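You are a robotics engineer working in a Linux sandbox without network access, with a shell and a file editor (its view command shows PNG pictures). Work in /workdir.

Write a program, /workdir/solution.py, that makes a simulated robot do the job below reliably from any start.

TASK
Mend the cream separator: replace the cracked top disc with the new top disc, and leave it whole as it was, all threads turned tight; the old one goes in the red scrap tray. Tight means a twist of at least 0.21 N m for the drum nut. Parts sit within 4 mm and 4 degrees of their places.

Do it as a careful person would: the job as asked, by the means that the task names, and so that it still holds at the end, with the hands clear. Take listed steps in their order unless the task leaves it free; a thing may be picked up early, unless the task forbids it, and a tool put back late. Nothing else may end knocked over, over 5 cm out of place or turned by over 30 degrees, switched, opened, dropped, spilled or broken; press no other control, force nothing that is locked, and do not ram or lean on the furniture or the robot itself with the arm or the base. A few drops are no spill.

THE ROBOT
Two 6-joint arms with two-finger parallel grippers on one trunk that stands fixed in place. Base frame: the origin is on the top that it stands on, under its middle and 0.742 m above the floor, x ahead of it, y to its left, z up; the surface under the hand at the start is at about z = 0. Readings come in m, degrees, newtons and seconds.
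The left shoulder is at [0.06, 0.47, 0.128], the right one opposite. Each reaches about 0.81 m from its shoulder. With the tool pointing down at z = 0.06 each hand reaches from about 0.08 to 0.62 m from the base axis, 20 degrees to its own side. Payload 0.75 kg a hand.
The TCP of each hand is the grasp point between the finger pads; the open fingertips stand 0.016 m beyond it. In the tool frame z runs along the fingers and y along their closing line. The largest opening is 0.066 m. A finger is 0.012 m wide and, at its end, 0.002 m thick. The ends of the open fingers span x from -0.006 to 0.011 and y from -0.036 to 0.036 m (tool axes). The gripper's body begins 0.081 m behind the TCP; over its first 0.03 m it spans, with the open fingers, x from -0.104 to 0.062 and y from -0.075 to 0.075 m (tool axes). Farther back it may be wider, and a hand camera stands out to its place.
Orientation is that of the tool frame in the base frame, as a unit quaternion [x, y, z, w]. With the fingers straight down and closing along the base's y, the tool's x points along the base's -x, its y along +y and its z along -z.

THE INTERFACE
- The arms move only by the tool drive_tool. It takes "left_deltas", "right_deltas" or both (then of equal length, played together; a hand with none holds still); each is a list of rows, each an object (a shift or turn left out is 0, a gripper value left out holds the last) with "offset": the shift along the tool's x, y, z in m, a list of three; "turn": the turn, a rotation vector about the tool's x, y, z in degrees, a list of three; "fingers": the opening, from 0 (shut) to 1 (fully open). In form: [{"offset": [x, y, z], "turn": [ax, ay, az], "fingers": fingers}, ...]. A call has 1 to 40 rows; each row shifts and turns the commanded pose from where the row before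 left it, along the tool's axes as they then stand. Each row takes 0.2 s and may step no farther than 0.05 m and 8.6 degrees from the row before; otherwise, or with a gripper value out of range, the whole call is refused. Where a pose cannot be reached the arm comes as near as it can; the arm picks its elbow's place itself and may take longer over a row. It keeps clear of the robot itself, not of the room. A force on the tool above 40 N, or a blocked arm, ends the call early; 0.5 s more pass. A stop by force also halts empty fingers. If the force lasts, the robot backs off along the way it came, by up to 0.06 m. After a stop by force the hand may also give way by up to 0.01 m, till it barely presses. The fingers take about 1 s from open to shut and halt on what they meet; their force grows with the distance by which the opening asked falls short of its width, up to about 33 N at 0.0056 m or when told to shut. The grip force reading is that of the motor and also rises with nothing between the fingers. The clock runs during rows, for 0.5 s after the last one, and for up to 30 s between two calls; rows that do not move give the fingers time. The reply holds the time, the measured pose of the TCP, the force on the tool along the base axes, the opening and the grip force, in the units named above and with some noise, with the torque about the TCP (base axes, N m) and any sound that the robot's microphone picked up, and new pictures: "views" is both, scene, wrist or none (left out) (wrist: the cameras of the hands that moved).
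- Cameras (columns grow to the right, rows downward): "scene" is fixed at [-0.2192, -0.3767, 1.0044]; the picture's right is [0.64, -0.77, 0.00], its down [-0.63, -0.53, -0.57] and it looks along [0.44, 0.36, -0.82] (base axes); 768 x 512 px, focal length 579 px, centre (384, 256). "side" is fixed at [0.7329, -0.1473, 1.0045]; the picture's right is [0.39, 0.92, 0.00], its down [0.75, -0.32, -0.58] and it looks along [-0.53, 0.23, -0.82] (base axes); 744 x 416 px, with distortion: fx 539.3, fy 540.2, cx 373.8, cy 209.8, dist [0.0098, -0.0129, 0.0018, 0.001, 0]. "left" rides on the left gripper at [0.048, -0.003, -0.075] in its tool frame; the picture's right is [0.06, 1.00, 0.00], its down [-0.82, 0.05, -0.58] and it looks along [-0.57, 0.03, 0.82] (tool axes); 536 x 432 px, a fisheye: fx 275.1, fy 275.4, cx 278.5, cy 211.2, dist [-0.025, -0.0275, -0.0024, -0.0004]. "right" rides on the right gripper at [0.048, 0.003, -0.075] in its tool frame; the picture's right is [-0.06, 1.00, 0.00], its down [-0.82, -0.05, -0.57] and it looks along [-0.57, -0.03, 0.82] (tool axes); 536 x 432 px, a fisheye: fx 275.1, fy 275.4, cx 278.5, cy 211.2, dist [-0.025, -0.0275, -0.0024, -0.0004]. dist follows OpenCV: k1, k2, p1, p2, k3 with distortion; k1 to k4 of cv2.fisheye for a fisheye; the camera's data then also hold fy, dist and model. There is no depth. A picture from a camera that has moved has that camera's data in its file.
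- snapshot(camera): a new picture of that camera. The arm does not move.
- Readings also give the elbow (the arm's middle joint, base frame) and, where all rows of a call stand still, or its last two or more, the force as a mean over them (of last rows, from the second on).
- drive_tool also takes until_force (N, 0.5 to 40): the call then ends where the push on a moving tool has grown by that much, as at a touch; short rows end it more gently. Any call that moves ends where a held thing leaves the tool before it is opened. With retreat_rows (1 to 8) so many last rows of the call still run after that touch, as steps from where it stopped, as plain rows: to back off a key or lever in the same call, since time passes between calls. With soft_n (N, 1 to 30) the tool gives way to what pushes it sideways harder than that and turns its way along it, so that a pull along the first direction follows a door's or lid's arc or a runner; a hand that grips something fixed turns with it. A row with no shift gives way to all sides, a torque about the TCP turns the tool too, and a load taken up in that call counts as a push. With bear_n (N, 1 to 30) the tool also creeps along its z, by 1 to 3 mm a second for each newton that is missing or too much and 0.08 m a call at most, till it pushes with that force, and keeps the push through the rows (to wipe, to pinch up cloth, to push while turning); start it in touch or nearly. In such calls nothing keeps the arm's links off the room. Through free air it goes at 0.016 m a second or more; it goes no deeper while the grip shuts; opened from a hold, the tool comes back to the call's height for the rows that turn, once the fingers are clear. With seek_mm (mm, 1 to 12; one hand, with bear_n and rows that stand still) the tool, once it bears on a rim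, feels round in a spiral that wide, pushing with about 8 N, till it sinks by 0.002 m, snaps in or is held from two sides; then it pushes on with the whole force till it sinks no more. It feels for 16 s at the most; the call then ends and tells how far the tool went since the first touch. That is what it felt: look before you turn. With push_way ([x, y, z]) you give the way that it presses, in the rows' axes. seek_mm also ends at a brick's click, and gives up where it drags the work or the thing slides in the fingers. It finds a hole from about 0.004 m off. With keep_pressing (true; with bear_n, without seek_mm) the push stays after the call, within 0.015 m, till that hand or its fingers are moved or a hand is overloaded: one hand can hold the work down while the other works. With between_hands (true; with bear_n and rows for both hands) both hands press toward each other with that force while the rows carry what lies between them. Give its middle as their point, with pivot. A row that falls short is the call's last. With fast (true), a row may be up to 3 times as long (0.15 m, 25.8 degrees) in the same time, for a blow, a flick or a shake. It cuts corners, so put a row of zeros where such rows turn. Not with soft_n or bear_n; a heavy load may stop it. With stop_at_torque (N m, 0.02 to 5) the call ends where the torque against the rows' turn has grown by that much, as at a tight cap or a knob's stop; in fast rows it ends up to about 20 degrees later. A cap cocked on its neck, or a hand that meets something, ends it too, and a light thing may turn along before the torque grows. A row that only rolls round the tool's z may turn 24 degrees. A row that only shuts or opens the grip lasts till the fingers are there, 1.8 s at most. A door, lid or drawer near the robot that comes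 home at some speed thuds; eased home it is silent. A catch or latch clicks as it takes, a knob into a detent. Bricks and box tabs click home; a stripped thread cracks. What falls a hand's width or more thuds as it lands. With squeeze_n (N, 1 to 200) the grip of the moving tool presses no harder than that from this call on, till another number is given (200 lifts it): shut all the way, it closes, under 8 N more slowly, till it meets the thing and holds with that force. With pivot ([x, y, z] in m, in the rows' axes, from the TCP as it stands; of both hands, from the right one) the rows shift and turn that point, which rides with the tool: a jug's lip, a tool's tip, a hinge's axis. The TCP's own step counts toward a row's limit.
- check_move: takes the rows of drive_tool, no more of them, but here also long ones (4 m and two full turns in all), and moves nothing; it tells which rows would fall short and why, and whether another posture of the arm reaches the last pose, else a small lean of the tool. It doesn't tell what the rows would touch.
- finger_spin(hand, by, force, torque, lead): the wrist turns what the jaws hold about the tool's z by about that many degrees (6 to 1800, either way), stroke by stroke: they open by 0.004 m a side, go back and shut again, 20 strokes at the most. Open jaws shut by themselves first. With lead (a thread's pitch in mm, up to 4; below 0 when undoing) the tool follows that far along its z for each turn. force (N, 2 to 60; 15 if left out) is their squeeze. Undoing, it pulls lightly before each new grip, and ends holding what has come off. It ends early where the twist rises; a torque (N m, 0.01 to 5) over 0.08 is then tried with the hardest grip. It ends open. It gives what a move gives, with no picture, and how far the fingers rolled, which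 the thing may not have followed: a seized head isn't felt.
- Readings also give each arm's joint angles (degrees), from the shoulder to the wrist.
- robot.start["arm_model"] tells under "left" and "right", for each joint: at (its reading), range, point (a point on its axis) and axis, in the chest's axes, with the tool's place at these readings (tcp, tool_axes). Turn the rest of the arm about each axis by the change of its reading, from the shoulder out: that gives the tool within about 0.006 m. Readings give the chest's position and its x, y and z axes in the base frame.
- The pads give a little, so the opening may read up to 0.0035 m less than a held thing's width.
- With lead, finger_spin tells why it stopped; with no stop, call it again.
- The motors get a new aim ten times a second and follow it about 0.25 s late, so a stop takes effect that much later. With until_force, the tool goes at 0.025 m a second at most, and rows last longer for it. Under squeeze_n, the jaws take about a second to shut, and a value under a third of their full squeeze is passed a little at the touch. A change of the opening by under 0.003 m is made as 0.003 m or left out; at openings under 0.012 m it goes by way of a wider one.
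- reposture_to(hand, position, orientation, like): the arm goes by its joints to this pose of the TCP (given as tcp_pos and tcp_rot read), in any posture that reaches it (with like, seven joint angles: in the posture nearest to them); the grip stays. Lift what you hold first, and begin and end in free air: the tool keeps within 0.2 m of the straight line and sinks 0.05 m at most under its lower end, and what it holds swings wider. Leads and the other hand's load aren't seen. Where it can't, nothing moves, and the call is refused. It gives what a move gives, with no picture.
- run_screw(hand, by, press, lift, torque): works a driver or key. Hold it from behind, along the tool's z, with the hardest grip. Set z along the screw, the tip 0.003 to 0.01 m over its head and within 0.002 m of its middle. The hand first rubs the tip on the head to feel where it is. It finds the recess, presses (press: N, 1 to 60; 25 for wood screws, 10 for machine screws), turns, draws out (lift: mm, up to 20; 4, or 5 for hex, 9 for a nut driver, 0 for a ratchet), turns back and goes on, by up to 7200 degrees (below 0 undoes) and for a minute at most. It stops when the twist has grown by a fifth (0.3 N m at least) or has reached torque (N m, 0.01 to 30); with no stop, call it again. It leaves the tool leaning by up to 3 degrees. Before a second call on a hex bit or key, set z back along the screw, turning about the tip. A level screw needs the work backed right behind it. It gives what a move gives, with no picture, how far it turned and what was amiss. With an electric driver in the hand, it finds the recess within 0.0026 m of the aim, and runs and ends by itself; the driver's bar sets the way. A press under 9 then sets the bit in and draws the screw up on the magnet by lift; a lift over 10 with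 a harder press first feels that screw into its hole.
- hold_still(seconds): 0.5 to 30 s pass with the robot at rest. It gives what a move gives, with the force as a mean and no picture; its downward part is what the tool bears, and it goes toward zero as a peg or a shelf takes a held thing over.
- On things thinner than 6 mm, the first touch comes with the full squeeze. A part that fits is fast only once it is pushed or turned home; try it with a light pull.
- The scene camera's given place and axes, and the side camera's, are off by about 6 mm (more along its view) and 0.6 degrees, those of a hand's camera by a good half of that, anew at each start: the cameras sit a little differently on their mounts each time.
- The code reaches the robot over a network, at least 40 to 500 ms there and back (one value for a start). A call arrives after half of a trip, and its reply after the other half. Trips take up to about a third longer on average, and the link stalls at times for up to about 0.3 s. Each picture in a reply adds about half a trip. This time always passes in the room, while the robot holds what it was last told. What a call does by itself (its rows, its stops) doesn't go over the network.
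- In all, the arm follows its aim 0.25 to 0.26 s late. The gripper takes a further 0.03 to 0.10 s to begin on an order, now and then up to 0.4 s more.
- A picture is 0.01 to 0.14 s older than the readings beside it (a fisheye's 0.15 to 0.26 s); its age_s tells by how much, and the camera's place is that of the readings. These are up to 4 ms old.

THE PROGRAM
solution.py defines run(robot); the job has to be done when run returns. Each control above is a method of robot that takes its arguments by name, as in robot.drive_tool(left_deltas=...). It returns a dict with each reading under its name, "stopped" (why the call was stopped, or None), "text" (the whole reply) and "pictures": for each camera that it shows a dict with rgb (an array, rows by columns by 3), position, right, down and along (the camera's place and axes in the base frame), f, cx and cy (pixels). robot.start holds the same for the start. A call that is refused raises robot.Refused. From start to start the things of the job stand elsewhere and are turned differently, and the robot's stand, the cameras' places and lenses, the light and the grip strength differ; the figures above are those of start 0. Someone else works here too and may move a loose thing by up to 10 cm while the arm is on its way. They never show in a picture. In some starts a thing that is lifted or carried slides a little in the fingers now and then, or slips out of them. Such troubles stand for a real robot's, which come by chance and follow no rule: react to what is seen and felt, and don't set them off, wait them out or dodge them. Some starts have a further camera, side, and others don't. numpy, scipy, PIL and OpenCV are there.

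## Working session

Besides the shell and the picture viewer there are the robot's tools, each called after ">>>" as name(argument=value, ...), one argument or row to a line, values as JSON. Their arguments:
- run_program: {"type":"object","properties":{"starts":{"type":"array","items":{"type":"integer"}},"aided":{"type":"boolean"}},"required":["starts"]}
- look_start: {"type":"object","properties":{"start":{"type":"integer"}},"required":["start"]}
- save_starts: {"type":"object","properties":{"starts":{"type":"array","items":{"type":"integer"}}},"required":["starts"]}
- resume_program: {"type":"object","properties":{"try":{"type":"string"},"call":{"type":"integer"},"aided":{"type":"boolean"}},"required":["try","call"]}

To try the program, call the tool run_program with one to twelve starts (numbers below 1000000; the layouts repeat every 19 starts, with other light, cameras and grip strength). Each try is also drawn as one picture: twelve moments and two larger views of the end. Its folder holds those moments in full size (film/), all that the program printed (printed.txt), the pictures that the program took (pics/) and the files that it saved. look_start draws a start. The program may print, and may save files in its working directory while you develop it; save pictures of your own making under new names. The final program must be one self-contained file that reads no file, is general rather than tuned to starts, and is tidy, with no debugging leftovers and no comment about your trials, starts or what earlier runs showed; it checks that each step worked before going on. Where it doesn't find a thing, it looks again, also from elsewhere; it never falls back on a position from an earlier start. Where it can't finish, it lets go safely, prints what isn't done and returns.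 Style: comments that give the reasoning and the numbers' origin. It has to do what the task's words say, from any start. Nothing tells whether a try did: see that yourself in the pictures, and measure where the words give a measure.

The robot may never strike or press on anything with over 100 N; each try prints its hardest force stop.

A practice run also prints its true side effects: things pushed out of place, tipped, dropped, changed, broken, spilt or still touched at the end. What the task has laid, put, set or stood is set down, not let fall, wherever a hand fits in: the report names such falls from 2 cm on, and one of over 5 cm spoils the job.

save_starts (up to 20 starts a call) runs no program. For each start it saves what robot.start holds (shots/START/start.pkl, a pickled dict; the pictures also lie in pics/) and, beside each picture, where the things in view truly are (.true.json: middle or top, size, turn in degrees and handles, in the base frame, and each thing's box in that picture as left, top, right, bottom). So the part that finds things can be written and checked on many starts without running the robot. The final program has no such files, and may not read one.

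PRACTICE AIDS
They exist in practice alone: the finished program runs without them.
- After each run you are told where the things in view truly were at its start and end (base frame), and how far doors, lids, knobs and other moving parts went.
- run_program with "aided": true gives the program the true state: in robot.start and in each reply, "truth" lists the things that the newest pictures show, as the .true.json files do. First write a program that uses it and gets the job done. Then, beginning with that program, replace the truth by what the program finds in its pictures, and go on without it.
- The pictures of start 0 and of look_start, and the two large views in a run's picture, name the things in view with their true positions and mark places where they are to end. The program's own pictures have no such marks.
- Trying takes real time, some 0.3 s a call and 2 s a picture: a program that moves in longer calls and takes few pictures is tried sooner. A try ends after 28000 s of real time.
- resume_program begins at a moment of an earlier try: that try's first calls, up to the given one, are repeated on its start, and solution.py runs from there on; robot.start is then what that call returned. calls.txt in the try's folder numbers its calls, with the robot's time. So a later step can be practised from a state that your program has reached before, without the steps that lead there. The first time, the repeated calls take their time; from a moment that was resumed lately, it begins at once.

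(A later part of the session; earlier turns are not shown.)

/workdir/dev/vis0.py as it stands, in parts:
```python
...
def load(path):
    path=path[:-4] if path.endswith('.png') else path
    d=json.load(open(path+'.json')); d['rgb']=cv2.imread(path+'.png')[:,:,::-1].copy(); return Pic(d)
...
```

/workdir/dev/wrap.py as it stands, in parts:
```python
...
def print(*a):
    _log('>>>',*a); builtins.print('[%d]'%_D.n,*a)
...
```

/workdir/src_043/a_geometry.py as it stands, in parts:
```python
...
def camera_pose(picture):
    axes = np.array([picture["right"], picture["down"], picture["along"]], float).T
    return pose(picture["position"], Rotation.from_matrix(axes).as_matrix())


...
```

>>> run_program(
  starts=[710007,720001,720002,720003,720004,720005,720006,720007,720008,720009,720010,720011],
)

```text
start 710007: the program ran to its end; ended at 1028 s after 626 calls; force stops 0; side effects: none; picture: runs/043_start710007/film.png
truly, at the start (base frame, m): new top disc middle [0.232, -0.192, 0.029], turned -169.0 degrees; skim milk spout middle [0.346, -0.03, 0.102], turned 110.0 degrees; cream spout middle [0.346, -0.079, 0.139], turned -110.0 degrees; milk bowl middle [0.355, -0.055, 0.193], turned -90.0 degrees; scrap top [0.27, -0.35, 0.016], turned -90.0 degrees; red scrap tray middle [0.27, -0.35, 0.026], turned -90.0 degrees; separator base middle [0.355, -0.055, 0.084], turned -90.0 degrees
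truly, at the end (base frame, m): skim milk spout middle [0.346, -0.03, 0.102], turned 110.0 degrees; cream spout middle [0.345, -0.08, 0.139], turned -110.0 degrees; milk bowl middle [0.355, -0.056, 0.193], turned -90.0 degrees; cracked top disc middle [0.271, -0.349, 0.033], turned -122.0 degrees; scrap top [0.27, -0.35, 0.016], turned -90.0 degrees; red scrap tray middle [0.27, -0.35, 0.026], turned -90.0 degrees
The separator is mended.

start 720001: the program ran to its end; ended at 949 s after 583 calls; force stops 0; side effects: none; picture: runs/043_start720001/film.png
truly, at the start (base frame, m): new top disc middle [0.232, -0.192, 0.029], turned -169.0 degrees; skim milk spout middle [0.346, -0.03, 0.102], turned 110.0 degrees; cream spout middle [0.346, -0.079, 0.139], turned -110.0 degrees; milk bowl middle [0.355, -0.055, 0.193], turned -90.0 degrees; scrap top [0.27, -0.35, 0.016], turned -90.0 degrees; red scrap tray middle [0.27, -0.35, 0.026], turned -90.0 degrees; separator base middle [0.355, -0.055, 0.084], turned -90.0 degrees; separator board middle [0.355, -0.055, 0.006], turned -90.0 degrees
truly, at the end (base frame, m): drum hood middle [0.355, -0.056, 0.123], turned -90.0 degrees; skim milk spout middle [0.346, -0.031, 0.102], turned 110.0 degrees; cream spout middle [0.346, -0.081, 0.139], turned -110.0 degrees; milk bowl middle [0.354, -0.055, 0.193], turned -90.0 degrees; drum nut middle [0.355, -0.055, 0.15], turned -86.0 degrees; cracked top disc middle [0.271, -0.35, 0.033], turned -121.0 degrees; scrap top [0.27, -0.35, 0.016], turned -90.0 degrees; red scrap tray middle [0.27, -0.35, 0.026], turned -90.0 degrees
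The separator is mended.

start 720002: the program ran to its end; ended at 914 s after 603 calls; force stops 0; side effects: none; picture: runs/043_start720002/film.png
truly, at the start (base frame, m): new top disc middle [0.204, -0.11, 0.029], turned 123.0 degrees; skim milk spout middle [0.346, 0.069, 0.102], turned 110.0 degrees; cream spout middle [0.346, 0.021, 0.139], turned -110.0 degrees; milk bowl middle [0.355, 0.045, 0.193], turned -90.0 degrees; scrap top [0.27, -0.25, 0.016], turned -90.0 degrees; red scrap tray middle [0.27, -0.25, 0.026], turned -90.0 degrees; separator base middle [0.355, 0.045, 0.084], turned -90.0 degrees; separator board middle [0.355, 0.045, 0.006], turned -90.0 degrees; separator leaflet middle [0.625, 0.265, 0.133], turned -90.0 degrees
truly, at the end (base frame, m): skim milk spout middle [0.346, 0.069, 0.102], turned 110.0 degrees; cream spout middle [0.347, 0.02, 0.139], turned -109.0 degrees; milk bowl middle [0.355, 0.044, 0.193], turned -90.0 degrees; cracked top disc middle [0.271, -0.249, 0.033], turned -124.0 degrees; scrap top [0.27, -0.25, 0.016], turned -90.0 degrees; red scrap tray middle [0.27, -0.25, 0.026], turned -90.0 degrees; separator leaflet middle [0.625, 0.265, 0.133], turned -90.0 degrees
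The separator is mended.

start 720003: the program ran to its end; ended at 1103 s after 643 calls; force stops 0; side effects: none; picture: runs/043_start720003/film.png
truly, at the start (base frame, m): new top disc middle [0.253, -0.141, 0.029], turned 93.0 degrees; skim milk spout middle [0.346, 0.069, 0.102], turned 110.0 degrees; cream spout middle [0.346, 0.021, 0.139], turned -110.0 degrees; milk bowl middle [0.355, 0.045, 0.193], turned -90.0 degrees; scrap top [0.27, -0.25, 0.016], turned -90.0 degrees; red scrap tray middle [0.27, -0.25, 0.026], turned -90.0 degrees
truly, at the end (base frame, m): skim milk spout middle [0.347, 0.07, 0.102], turned 110.0 degrees; cream spout middle [0.346, 0.021, 0.139], turned -110.0 degrees; milk bowl middle [0.355, 0.045, 0.193], turned -89.0 degrees; cracked top disc middle [0.271, -0.251, 0.033], turned -91.0 degrees; scrap top [0.27, -0.25, 0.016], turned -90.0 degrees; red scrap tray middle [0.27, -0.25, 0.026], turned -90.0 degrees; separator leaflet middle [0.627, 0.26, 0.133], turned -90.0 degrees
The separator is mended.

start 720004: the program ran to its end; ended at 975 s after 606 calls; force stops 0; side effects: none; picture: runs/043_start720004/film.png
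truly, at the start (base frame, m): new top disc middle [0.329, -0.228, 0.029], turned -88.0 degrees; skim milk spout middle [0.346, -0.031, 0.102], turned 110.0 degrees; cream spout middle [0.346, -0.079, 0.139], turned -110.0 degrees; milk bowl middle [0.355, -0.055, 0.193], turned -90.0 degrees; scrap top [0.27, -0.35, 0.016], turned -90.0 degrees; red scrap tray middle [0.27, -0.35, 0.026], turned -90.0 degrees; separator base middle [0.355, -0.055, 0.084], turned -90.0 degrees
truly, at the end (base frame, m): skim milk spout middle [0.345, -0.031, 0.102], turned 111.0 degrees; cream spout middle [0.345, -0.079, 0.139], turned -110.0 degrees; milk bowl middle [0.355, -0.056, 0.193], turned -89.0 degrees; cracked top disc middle [0.271, -0.35, 0.033], turned -122.0 degrees; scrap top [0.27, -0.35, 0.016], turned -90.0 degrees; red scrap tray middle [0.27, -0.35, 0.026], turned -90.0 degrees
Looking again, since the nut has slipped out of the fingers.
Looking again, since the nut needs another grip.
The separator is mended.

start 720005: the program ran to its end; ended at 904 s after 581 calls; force stops 0; side effects: none; picture: runs/043_start720005/film.png
truly, at the start (base frame, m): new top disc middle [0.127, -0.126, 0.024], turned 156.0 degrees; skim milk spout middle [0.296, 0.019, 0.102], turned 110.0 degrees; cream spout middle [0.296, -0.029, 0.139], turned -110.0 degrees; milk bowl middle [0.305, -0.005, 0.193], turned -90.0 degrees; scrap top [0.22, -0.3, 0.016], turned -90.0 degrees; red scrap tray middle [0.22, -0.3, 0.026], turned -90.0 degrees; separator base middle [0.305, -0.005, 0.084], turned -90.0 degrees; separator leaflet middle [0.575, 0.215, 0.133], turned -90.0 degrees
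truly, at the end (base frame, m): skim milk spout middle [0.296, 0.018, 0.102], turned 110.0 degrees; cream spout middle [0.296, -0.03, 0.139], turned -110.0 degrees; milk bowl middle [0.305, -0.006, 0.193], turned -90.0 degrees; cracked top disc middle [0.221, -0.299, 0.033], turned -105.0 degrees; scrap top [0.22, -0.3, 0.016], turned -90.0 degrees; red scrap tray middle [0.22, -0.3, 0.026], turned -90.0 degrees; separator leaflet middle [0.575, 0.215, 0.133], turned -90.0 degrees
The separator is mended.

start 720006: the program ran to its end; ended at 1186 s after 627 calls; force stops 0; side effects: none; picture: runs/043_start720006/film.png
truly, at the start (base frame, m): new top disc middle [0.236, -0.162, 0.029], turned 148.0 degrees; skim milk spout middle [0.296, 0.019, 0.102], turned 110.0 degrees; cream spout middle [0.296, -0.029, 0.139], turned -110.0 degrees; milk bowl middle [0.305, -0.005, 0.193], turned -90.0 degrees; scrap top [0.22, -0.3, 0.016], turned -90.0 degrees; red scrap tray middle [0.22, -0.3, 0.026], turned -90.0 degrees; separator base middle [0.305, -0.005, 0.084], turned -90.0 degrees
truly, at the end (base frame, m): skim milk spout middle [0.297, 0.019, 0.102], turned 110.0 degrees; cream spout middle [0.296, -0.03, 0.139], turned -110.0 degrees; milk bowl middle [0.306, -0.005, 0.193], turned -89.0 degrees; cracked top disc middle [0.222, -0.299, 0.033], turned -105.0 degrees; scrap top [0.22, -0.3, 0.016], turned -90.0 degrees; red scrap tray middle [0.22, -0.3, 0.026], turned -90.0 degrees; separator leaflet middle [0.583, 0.183, 0.133], turned -91.0 degrees
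The yellow spout is held up 3 mm above its place.
The separator is mended.

start 720007: the program ran to its end; ended at 1140 s after 631 calls; force stops 0; side effects: none; picture: runs/043_start720007/film.png
truly, at the start (base frame, m): new top disc middle [0.176, -0.202, 0.024], turned -79.0 degrees; skim milk spout middle [0.346, -0.031, 0.102], turned 110.0 degrees; cream spout middle [0.346, -0.079, 0.139], turned -110.0 degrees; milk bowl middle [0.355, -0.055, 0.193], turned -90.0 degrees; scrap top [0.27, -0.35, 0.016], turned -90.0 degrees; red scrap tray middle [0.27, -0.35, 0.026], turned -90.0 degrees; separator base middle [0.355, -0.055, 0.084], turned -90.0 degrees
truly, at the end (base frame, m): drum hood middle [0.356, -0.055, 0.123], turned -91.0 degrees; skim milk spout middle [0.346, -0.031, 0.102], turned 110.0 degrees; cream spout middle [0.348, -0.079, 0.139], turned -110.0 degrees; milk bowl middle [0.356, -0.055, 0.193], turned -90.0 degrees; drum nut middle [0.355, -0.055, 0.15], turned -94.0 degrees; cracked top disc middle [0.273, -0.349, 0.033], turned -124.0 degrees; scrap top [0.271, -0.35, 0.016], turned -90.0 degrees; red scrap tray middle [0.271, -0.35, 0.026], turned -90.0 degrees
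The separator is mended.

start 720008: the program ran to its end; ended at 1091 s after 639 calls; force stops 0; side effects: none; picture: runs/043_start720008/film.png
truly, at the start (base frame, m): new top disc middle [0.216, -0.004, 0.029], turned 62.0 degrees; skim milk spout middle [0.346, 0.069, 0.102], turned 110.0 degrees; cream spout middle [0.346, 0.021, 0.139], turned -110.0 degrees; milk bowl middle [0.355, 0.045, 0.193], turned -90.0 degrees; scrap top [0.3, -0.183, 0.016], turned -107.0 degrees; red scrap tray middle [0.3, -0.183, 0.026], turned -107.0 degrees; separator leaflet middle [0.625, 0.265, 0.133], turned -90.0 degrees
truly, at the end (base frame, m): skim milk spout middle [0.347, 0.07, 0.102], turned 110.0 degrees; cream spout middle [0.347, 0.02, 0.139], turned -110.0 degrees; milk bowl middle [0.357, 0.045, 0.193], turned -91.0 degrees; cracked top disc middle [0.302, -0.181, 0.033], turned -78.0 degrees; scrap top [0.3, -0.183, 0.016], turned -107.0 degrees; red scrap tray middle [0.3, -0.183, 0.026], turned -107.0 degrees; separator leaflet middle [0.625, 0.265, 0.133], turned -90.0 degrees
Looking again, since the nut has slipped out of the fingers.
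Looking again, since the nut doesn't sit on the spindle.
The separator is mended.

start 720009: the program ran to its end; ended at 1120 s after 604 calls; force stops 0; side effects: none; picture: runs/043_start720009/film.png
truly, at the start (base frame, m): new top disc middle [0.19, -0.142, 0.029], turned 28.0 degrees; skim milk spout middle [0.296, 0.02, 0.102], turned 110.0 degrees; cream spout middle [0.296, -0.029, 0.139], turned -110.0 degrees; milk bowl middle [0.305, -0.005, 0.193], turned -90.0 degrees; scrap top [0.22, -0.3, 0.016], turned -90.0 degrees; red scrap tray middle [0.22, -0.3, 0.026], turned -90.0 degrees; separator leaflet middle [0.585, 0.237, 0.133], turned -91.0 degrees; separator base middle [0.305, -0.005, 0.084], turned -90.0 degrees
truly, at the end (base frame, m): skim milk spout middle [0.296, 0.019, 0.102], turned 110.0 degrees; cream spout middle [0.295, -0.03, 0.139], turned -110.0 degrees; milk bowl middle [0.305, -0.006, 0.193], turned -90.0 degrees; cracked top disc middle [0.221, -0.299, 0.033], turned -131.0 degrees; scrap top [0.22, -0.3, 0.016], turned -90.0 degrees; red scrap tray middle [0.22, -0.3, 0.026], turned -90.0 degrees; separator leaflet middle [0.585, 0.237, 0.133], turned -91.0 degrees
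The separator is mended.

start 720010: the program ran to its end; ended at 968 s after 610 calls; force stops 0; side effects: none; picture: runs/043_start720010/film.png
truly, at the start (base frame, m): new top disc middle [0.202, -0.218, 0.029], turned -153.0 degrees; skim milk spout middle [0.346, -0.031, 0.102], turned 110.0 degrees; cream spout middle [0.346, -0.079, 0.139], turned -110.0 degrees; milk bowl middle [0.355, -0.055, 0.193], turned -90.0 degrees; scrap top [0.27, -0.35, 0.016], turned -90.0 degrees; red scrap tray middle [0.27, -0.35, 0.026], turned -90.0 degrees; separator base middle [0.355, -0.055, 0.084], turned -90.0 degrees
truly, at the end (base frame, m): drum hood middle [0.354, -0.056, 0.123], turned -90.0 degrees; skim milk spout middle [0.345, -0.032, 0.102], turned 111.0 degrees; cream spout middle [0.346, -0.08, 0.139], turned -110.0 degrees; milk bowl middle [0.356, -0.055, 0.193], turned -91.0 degrees; drum nut middle [0.355, -0.055, 0.15], turned -97.0 degrees; cracked top disc middle [0.271, -0.349, 0.033], turned -122.0 degrees; scrap top [0.27, -0.35, 0.016], turned -90.0 degrees; red scrap tray middle [0.27, -0.35, 0.026], turned -90.0 degrees
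Looking again, since the hood has slipped out of the fingers.
The separator is mended.

start 720011: the program ran to its end; ended at 901 s after 584 calls; force stops 0; side effects: none; picture: runs/043_start720011/film.png
truly, at the start (base frame, m): new top disc middle [0.214, -0.145, 0.029], turned 161.0 degrees; skim milk spout middle [0.346, -0.031, 0.102], turned 110.0 degrees; cream spout middle [0.346, -0.079, 0.139], turned -110.0 degrees; milk bowl middle [0.355, -0.055, 0.193], turned -90.0 degrees; scrap top [0.27, -0.35, 0.016], turned -90.0 degrees; separator base middle [0.355, -0.055, 0.084], turned -90.0 degrees; red scrap tray middle [0.27, -0.35, 0.026], turned -90.0 degrees; separator board middle [0.355, -0.055, 0.006], turned -90.0 degrees
truly, at the end (base frame, m): skim milk spout middle [0.345, -0.031, 0.102], turned 110.0 degrees; cream spout middle [0.346, -0.081, 0.139], turned -110.0 degrees; milk bowl middle [0.356, -0.057, 0.193], turned -90.0 degrees; cracked top disc middle [0.272, -0.35, 0.033], turned -121.0 degrees; scrap top [0.27, -0.35, 0.016], turned -90.0 degrees; red scrap tray middle [0.27, -0.35, 0.026], turned -90.0 degrees
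The separator is mended.
```

```bash
cd /workdir; ls runs/043_start720004 runs/043_start720004/film; head -c 1200 runs/043_start720004/calls.txt; echo; grep -c "" runs/043_start720004/calls.txt; cat runs/043_start720004/printed.txt; cmp solution.py solution_043.py && echo same
```

```text
runs/043_start720004:
calls.txt
film
film.png
pics
printed.txt
solution.py

runs/043_start720004/film:
00_0s.png
01_44s.png
02_92s.png
03_136s.png
04_204s.png
05_309s.png
06_415s.png
07_485s.png
08_569s.png
09_690s.png
10_873s.png
11_975s.png
1 0.1 s snapshot
2 1.6 s drive_tool
3 1.7 s snapshot
4 3.8 s drive_tool
5 3.8 s snapshot
6 5.7 s drive_tool
7 5.8 s snapshot
8 8.4 s drive_tool
9 8.6 s snapshot
10 8.8 s snapshot
11 16.0 s snapshot
12 16.2 s snapshot
13 16.7 s snapshot
14 16.9 s snapshot
15 17.8 s snapshot
16 18.0 s snapshot
17 30.1 s snapshot
18 30.2 s snapshot
19 34.0 s drive_tool
20 37.9 s drive_tool
21 38.0 s snapshot
22 39.8 s drive_tool
23 40.8 s drive_tool
24 40.9 s snapshot
25 44.4 s drive_tool
26 46.2 s drive_tool
27 47.5 s drive_tool
28 48.7 s drive_tool
29 48.9 s snapshot
30 50.8 s drive_tool
31 52.0 s drive_tool
32 52.1 s snapshot
33 53.9 s drive_tool
34 54.0 s snapshot
35 57.5 s drive_tool
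36 57.6 s snapshot
37 58.0 s snapshot
38 58.2 s snapshot
39 60.8 s drive_tool
40 63.2 s drive_tool
41 63.4 s snapshot
42 65.6 s drive_tool
43 67.4 s drive_tool
44 68.8 s drive_tool
45 70.8 s drive_tool
46 71.8 s drive_tool
47 72.0 s snapshot
48 74.3 s drive_tool
49 74.4 s snapshot
50 74.6 s snapshot
51 77.1 s drive_tool
52 80.3 s drive_tool
53 80.5 s snapshot
54 82.8 s drive_tool
55 83.0 s snapshot
56 86.1 s drive_tool
57 87.9 s drive_tool
58 89.0 s drive_tool
59 89.0 s snapshot
60 91.0 s drive_tool
61 92.3 s drive_t
606
Looking again, since the nut has slipped out of the fingers.
Looking again, since the nut needs another grip.
The separator is mended.
same
```

View /workdir/runs/043_start720004/film.png

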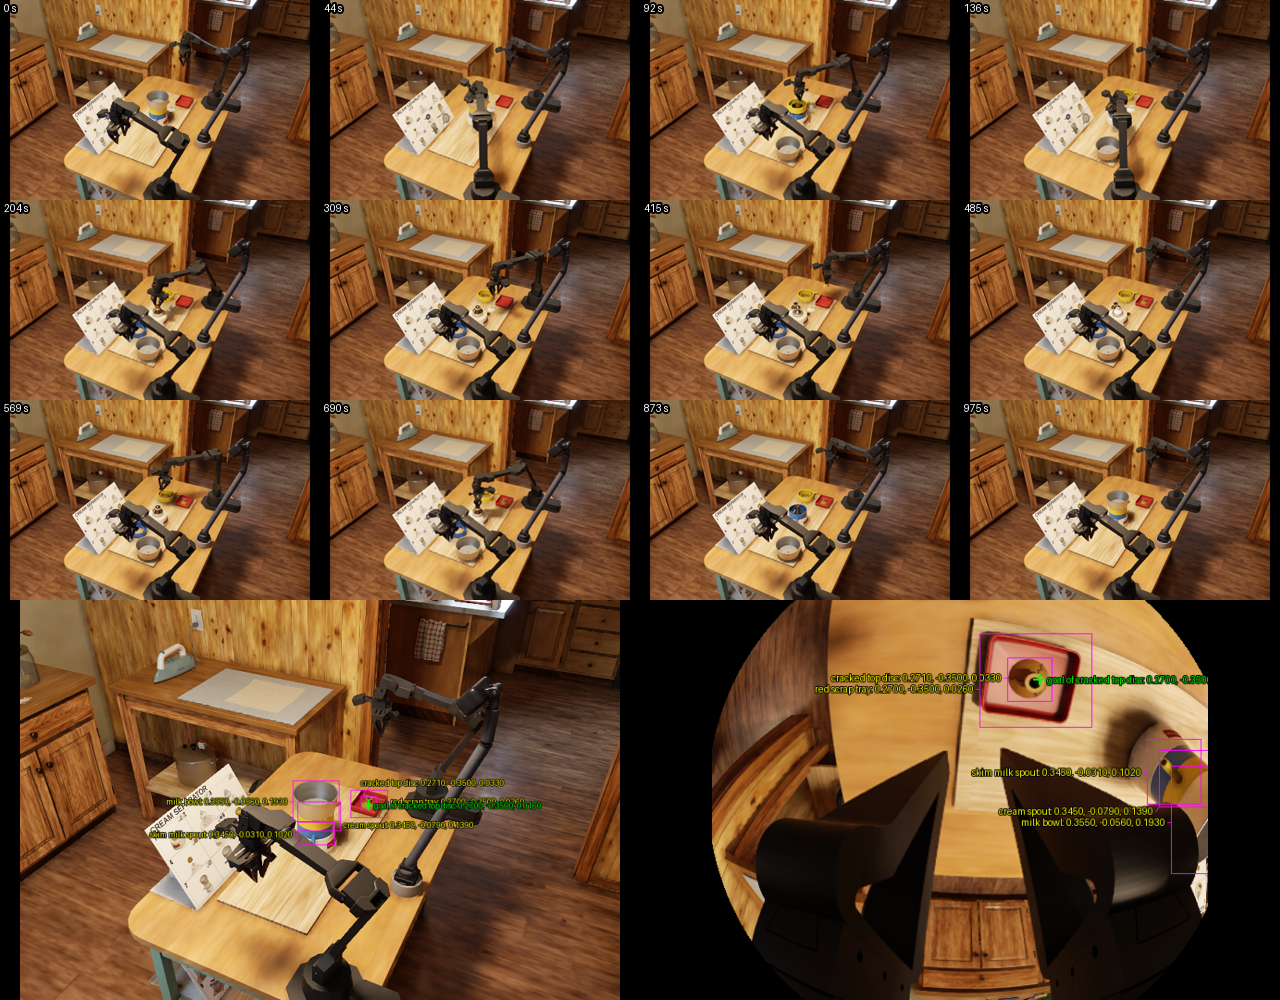

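```bash
cd /workdir; ls runs/043_start720004/pics | wc -l; ls runs/043_start720004/pics | tail -8; python - <<'EOF'
import glob,cv2,json,numpy as np,os
runs=sorted(glob.glob('runs/043_*'))
tiles=[]
for r in runs:
    f=sorted(glob.glob(r+'/pics/*_scene.png'),key=lambda s:int(os.path.basename(s).split('_')[0]))[-1]
    im=cv2.imread(f); 
    j=json.load(open(f[:-4]+'.json')) if os.path.exists(f[:-4]+'.json') else None
    if j:
        d=np.array([0.33,-0.08,0.06])-j['position']; u=j['cx']+j['f']*(d@j['right'])/(d@j['along']); v=j['cy']+j['f']*(d@j['down'])/(d@j['along'])
    else: u,v=384,256
    u=int(np.clip(u,190,im.shape[1]-190)); v=int(np.clip(v,150,im.shape[0]-150))
    t=im[v-150:v+150,u-190:u+190].copy(); cv2.putText(t,r[-6:],(5,20),0,0.7,(255,255,255),2); tiles.append(t)
cv2.imwrite('v/a.png',np.vstack([np.hstack(tiles[i:i+4]) for i in (0,4,8)]))
EOF
```

```text
410
641_left.json
641_left.png
646_left.json
646_left.png
648_scene.json
648_scene.png
649_side.json
649_side.png
```

View /workdir/v/a.png

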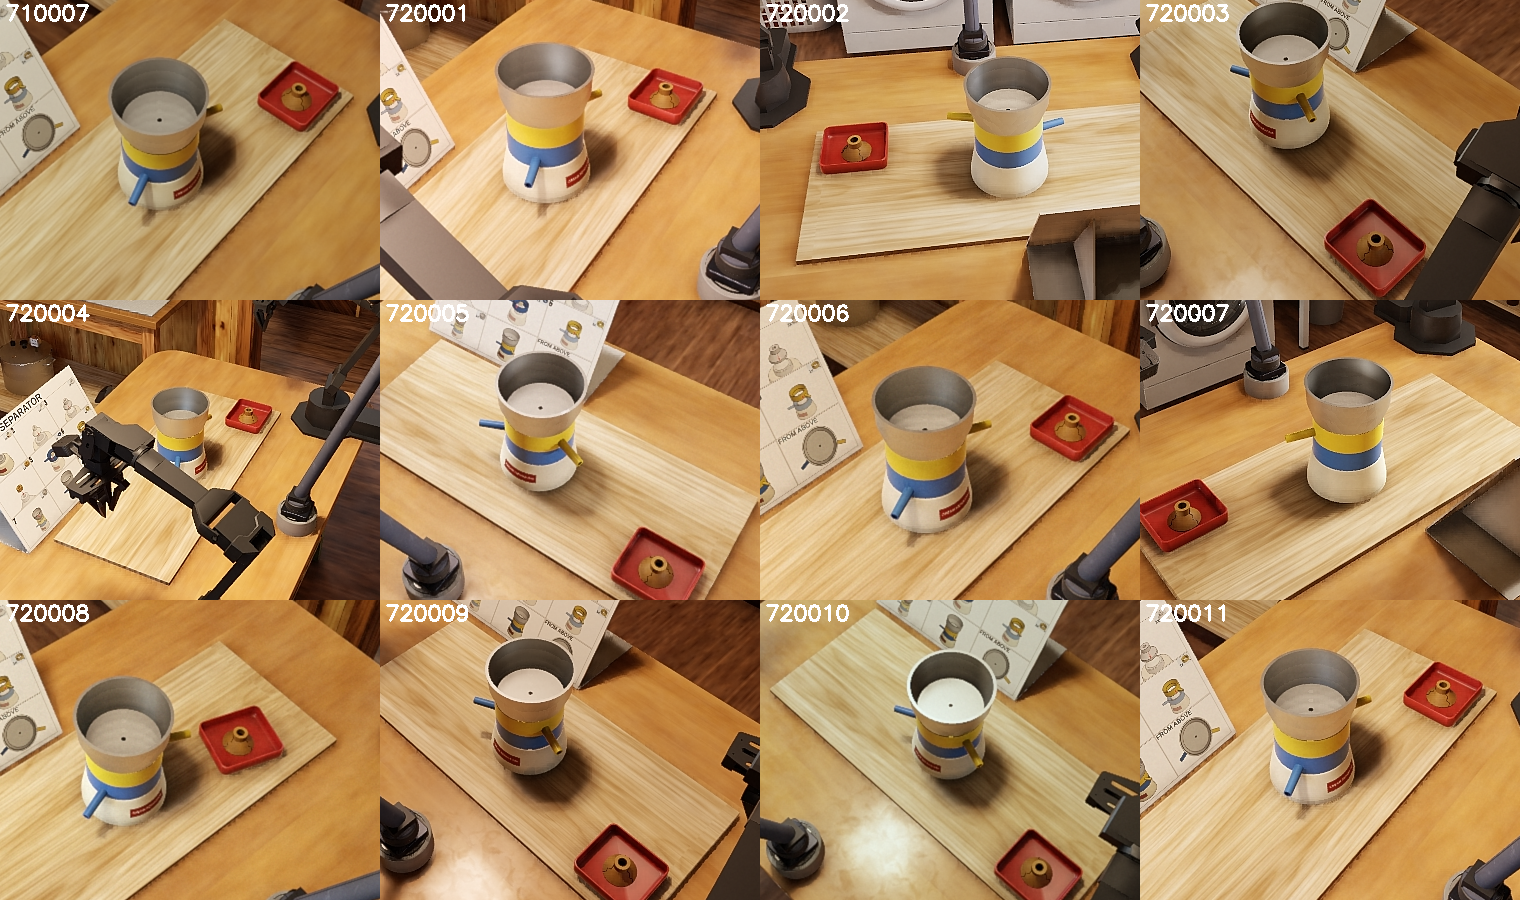

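```bash
cd /workdir; python - <<'EOF'
import glob,cv2,json,numpy as np,os
runs=sorted(glob.glob('runs/043_*'))
AX={'710007':(.355,-.055),'720001':(.355,-.055),'720002':(.355,.045),'720003':(.355,.045),'720004':(.355,-.055),'720005':(.305,-.005),'720006':(.305,-.005),'720007':(.355,-.055),'720008':(.355,.045),'720009':(.305,-.005),'720010':(.355,-.055),'720011':(.355,-.055)}
tiles=[]
for r in runs:
    fs=sorted(glob.glob(r+'/pics/*_left.png')+glob.glob(r+'/pics/*_right.png'),key=lambda s:int(os.path.basename(s).split('_')[0]))
    got=[]
    for f in fs:
        j=json.load(open(f[:-4]+'.json')); a,d=np.array(j['along']),np.array(j['down'])
        tcp=j['position']-0.048*(-.57*a-.82*d)+0.075*(.82*a-.57*d)
        if np.linalg.norm(tcp[:2]-AX[r[-6:]])<0.028 and .15<tcp[2]<.18: got.append((f,tcp))
    f,tcp=got[-1]; print(r[-6:],os.path.basename(f),tcp.round(4),'first grip z %.4f'%got[1][1][2])
    im=cv2.imread(f); t=cv2.resize(im[60:300,130:430],(380,300),interpolation=cv2.INTER_CUBIC)[::-1,::-1].copy(); cv2.putText(t,r[-6:],(5,20),0,0.7,(0,255,0),2); tiles.append(t)
cv2.imwrite('v/a.png',np.vstack([np.hstack(tiles[i:i+4]) for i in (0,4,8)]))
EOF
```

```text
710007 542_right.png [ 0.356  -0.0616  0.1561] first grip z 0.1559
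720001 508_right.png [ 0.3596 -0.0635  0.1598] first grip z 0.1623
720002 510_left.png [0.3568 0.0487 0.1639] first grip z 0.1649
720003 548_left.png [0.3508 0.0366 0.1653] first grip z 0.1662
720004 524_right.png [ 0.3581 -0.0564  0.1581] first grip z 0.1621
720005 503_right.png [ 0.3026 -0.0034  0.1643] first grip z 0.1634
720006 531_right.png [ 0.3043 -0.0074  0.1624] first grip z 0.1648
720007 545_right.png [ 0.3573 -0.0592  0.1614] first grip z 0.1648
720008 540_left.png [0.3587 0.0488 0.166 ] first grip z 0.1642
720009 524_right.png [ 0.3021 -0.0006  0.1635] first grip z 0.1632
720010 526_right.png [ 0.3506 -0.0502  0.1632] first grip z 0.1655
720011 502_right.png [ 0.3558 -0.0548  0.1602] first grip z 0.1627
```

View /workdir/v/a.png

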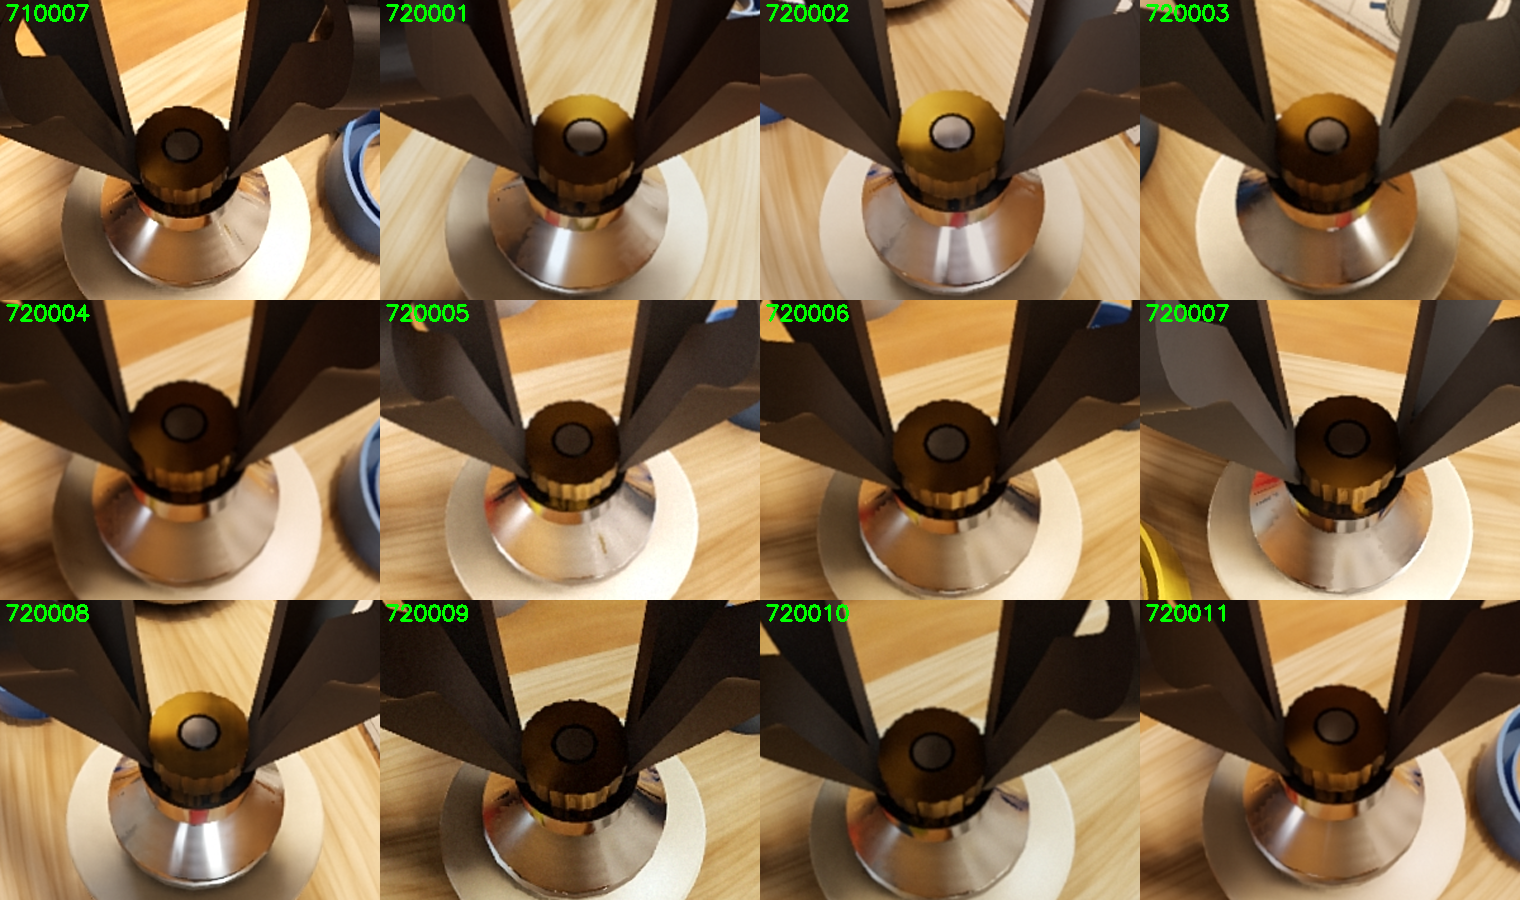

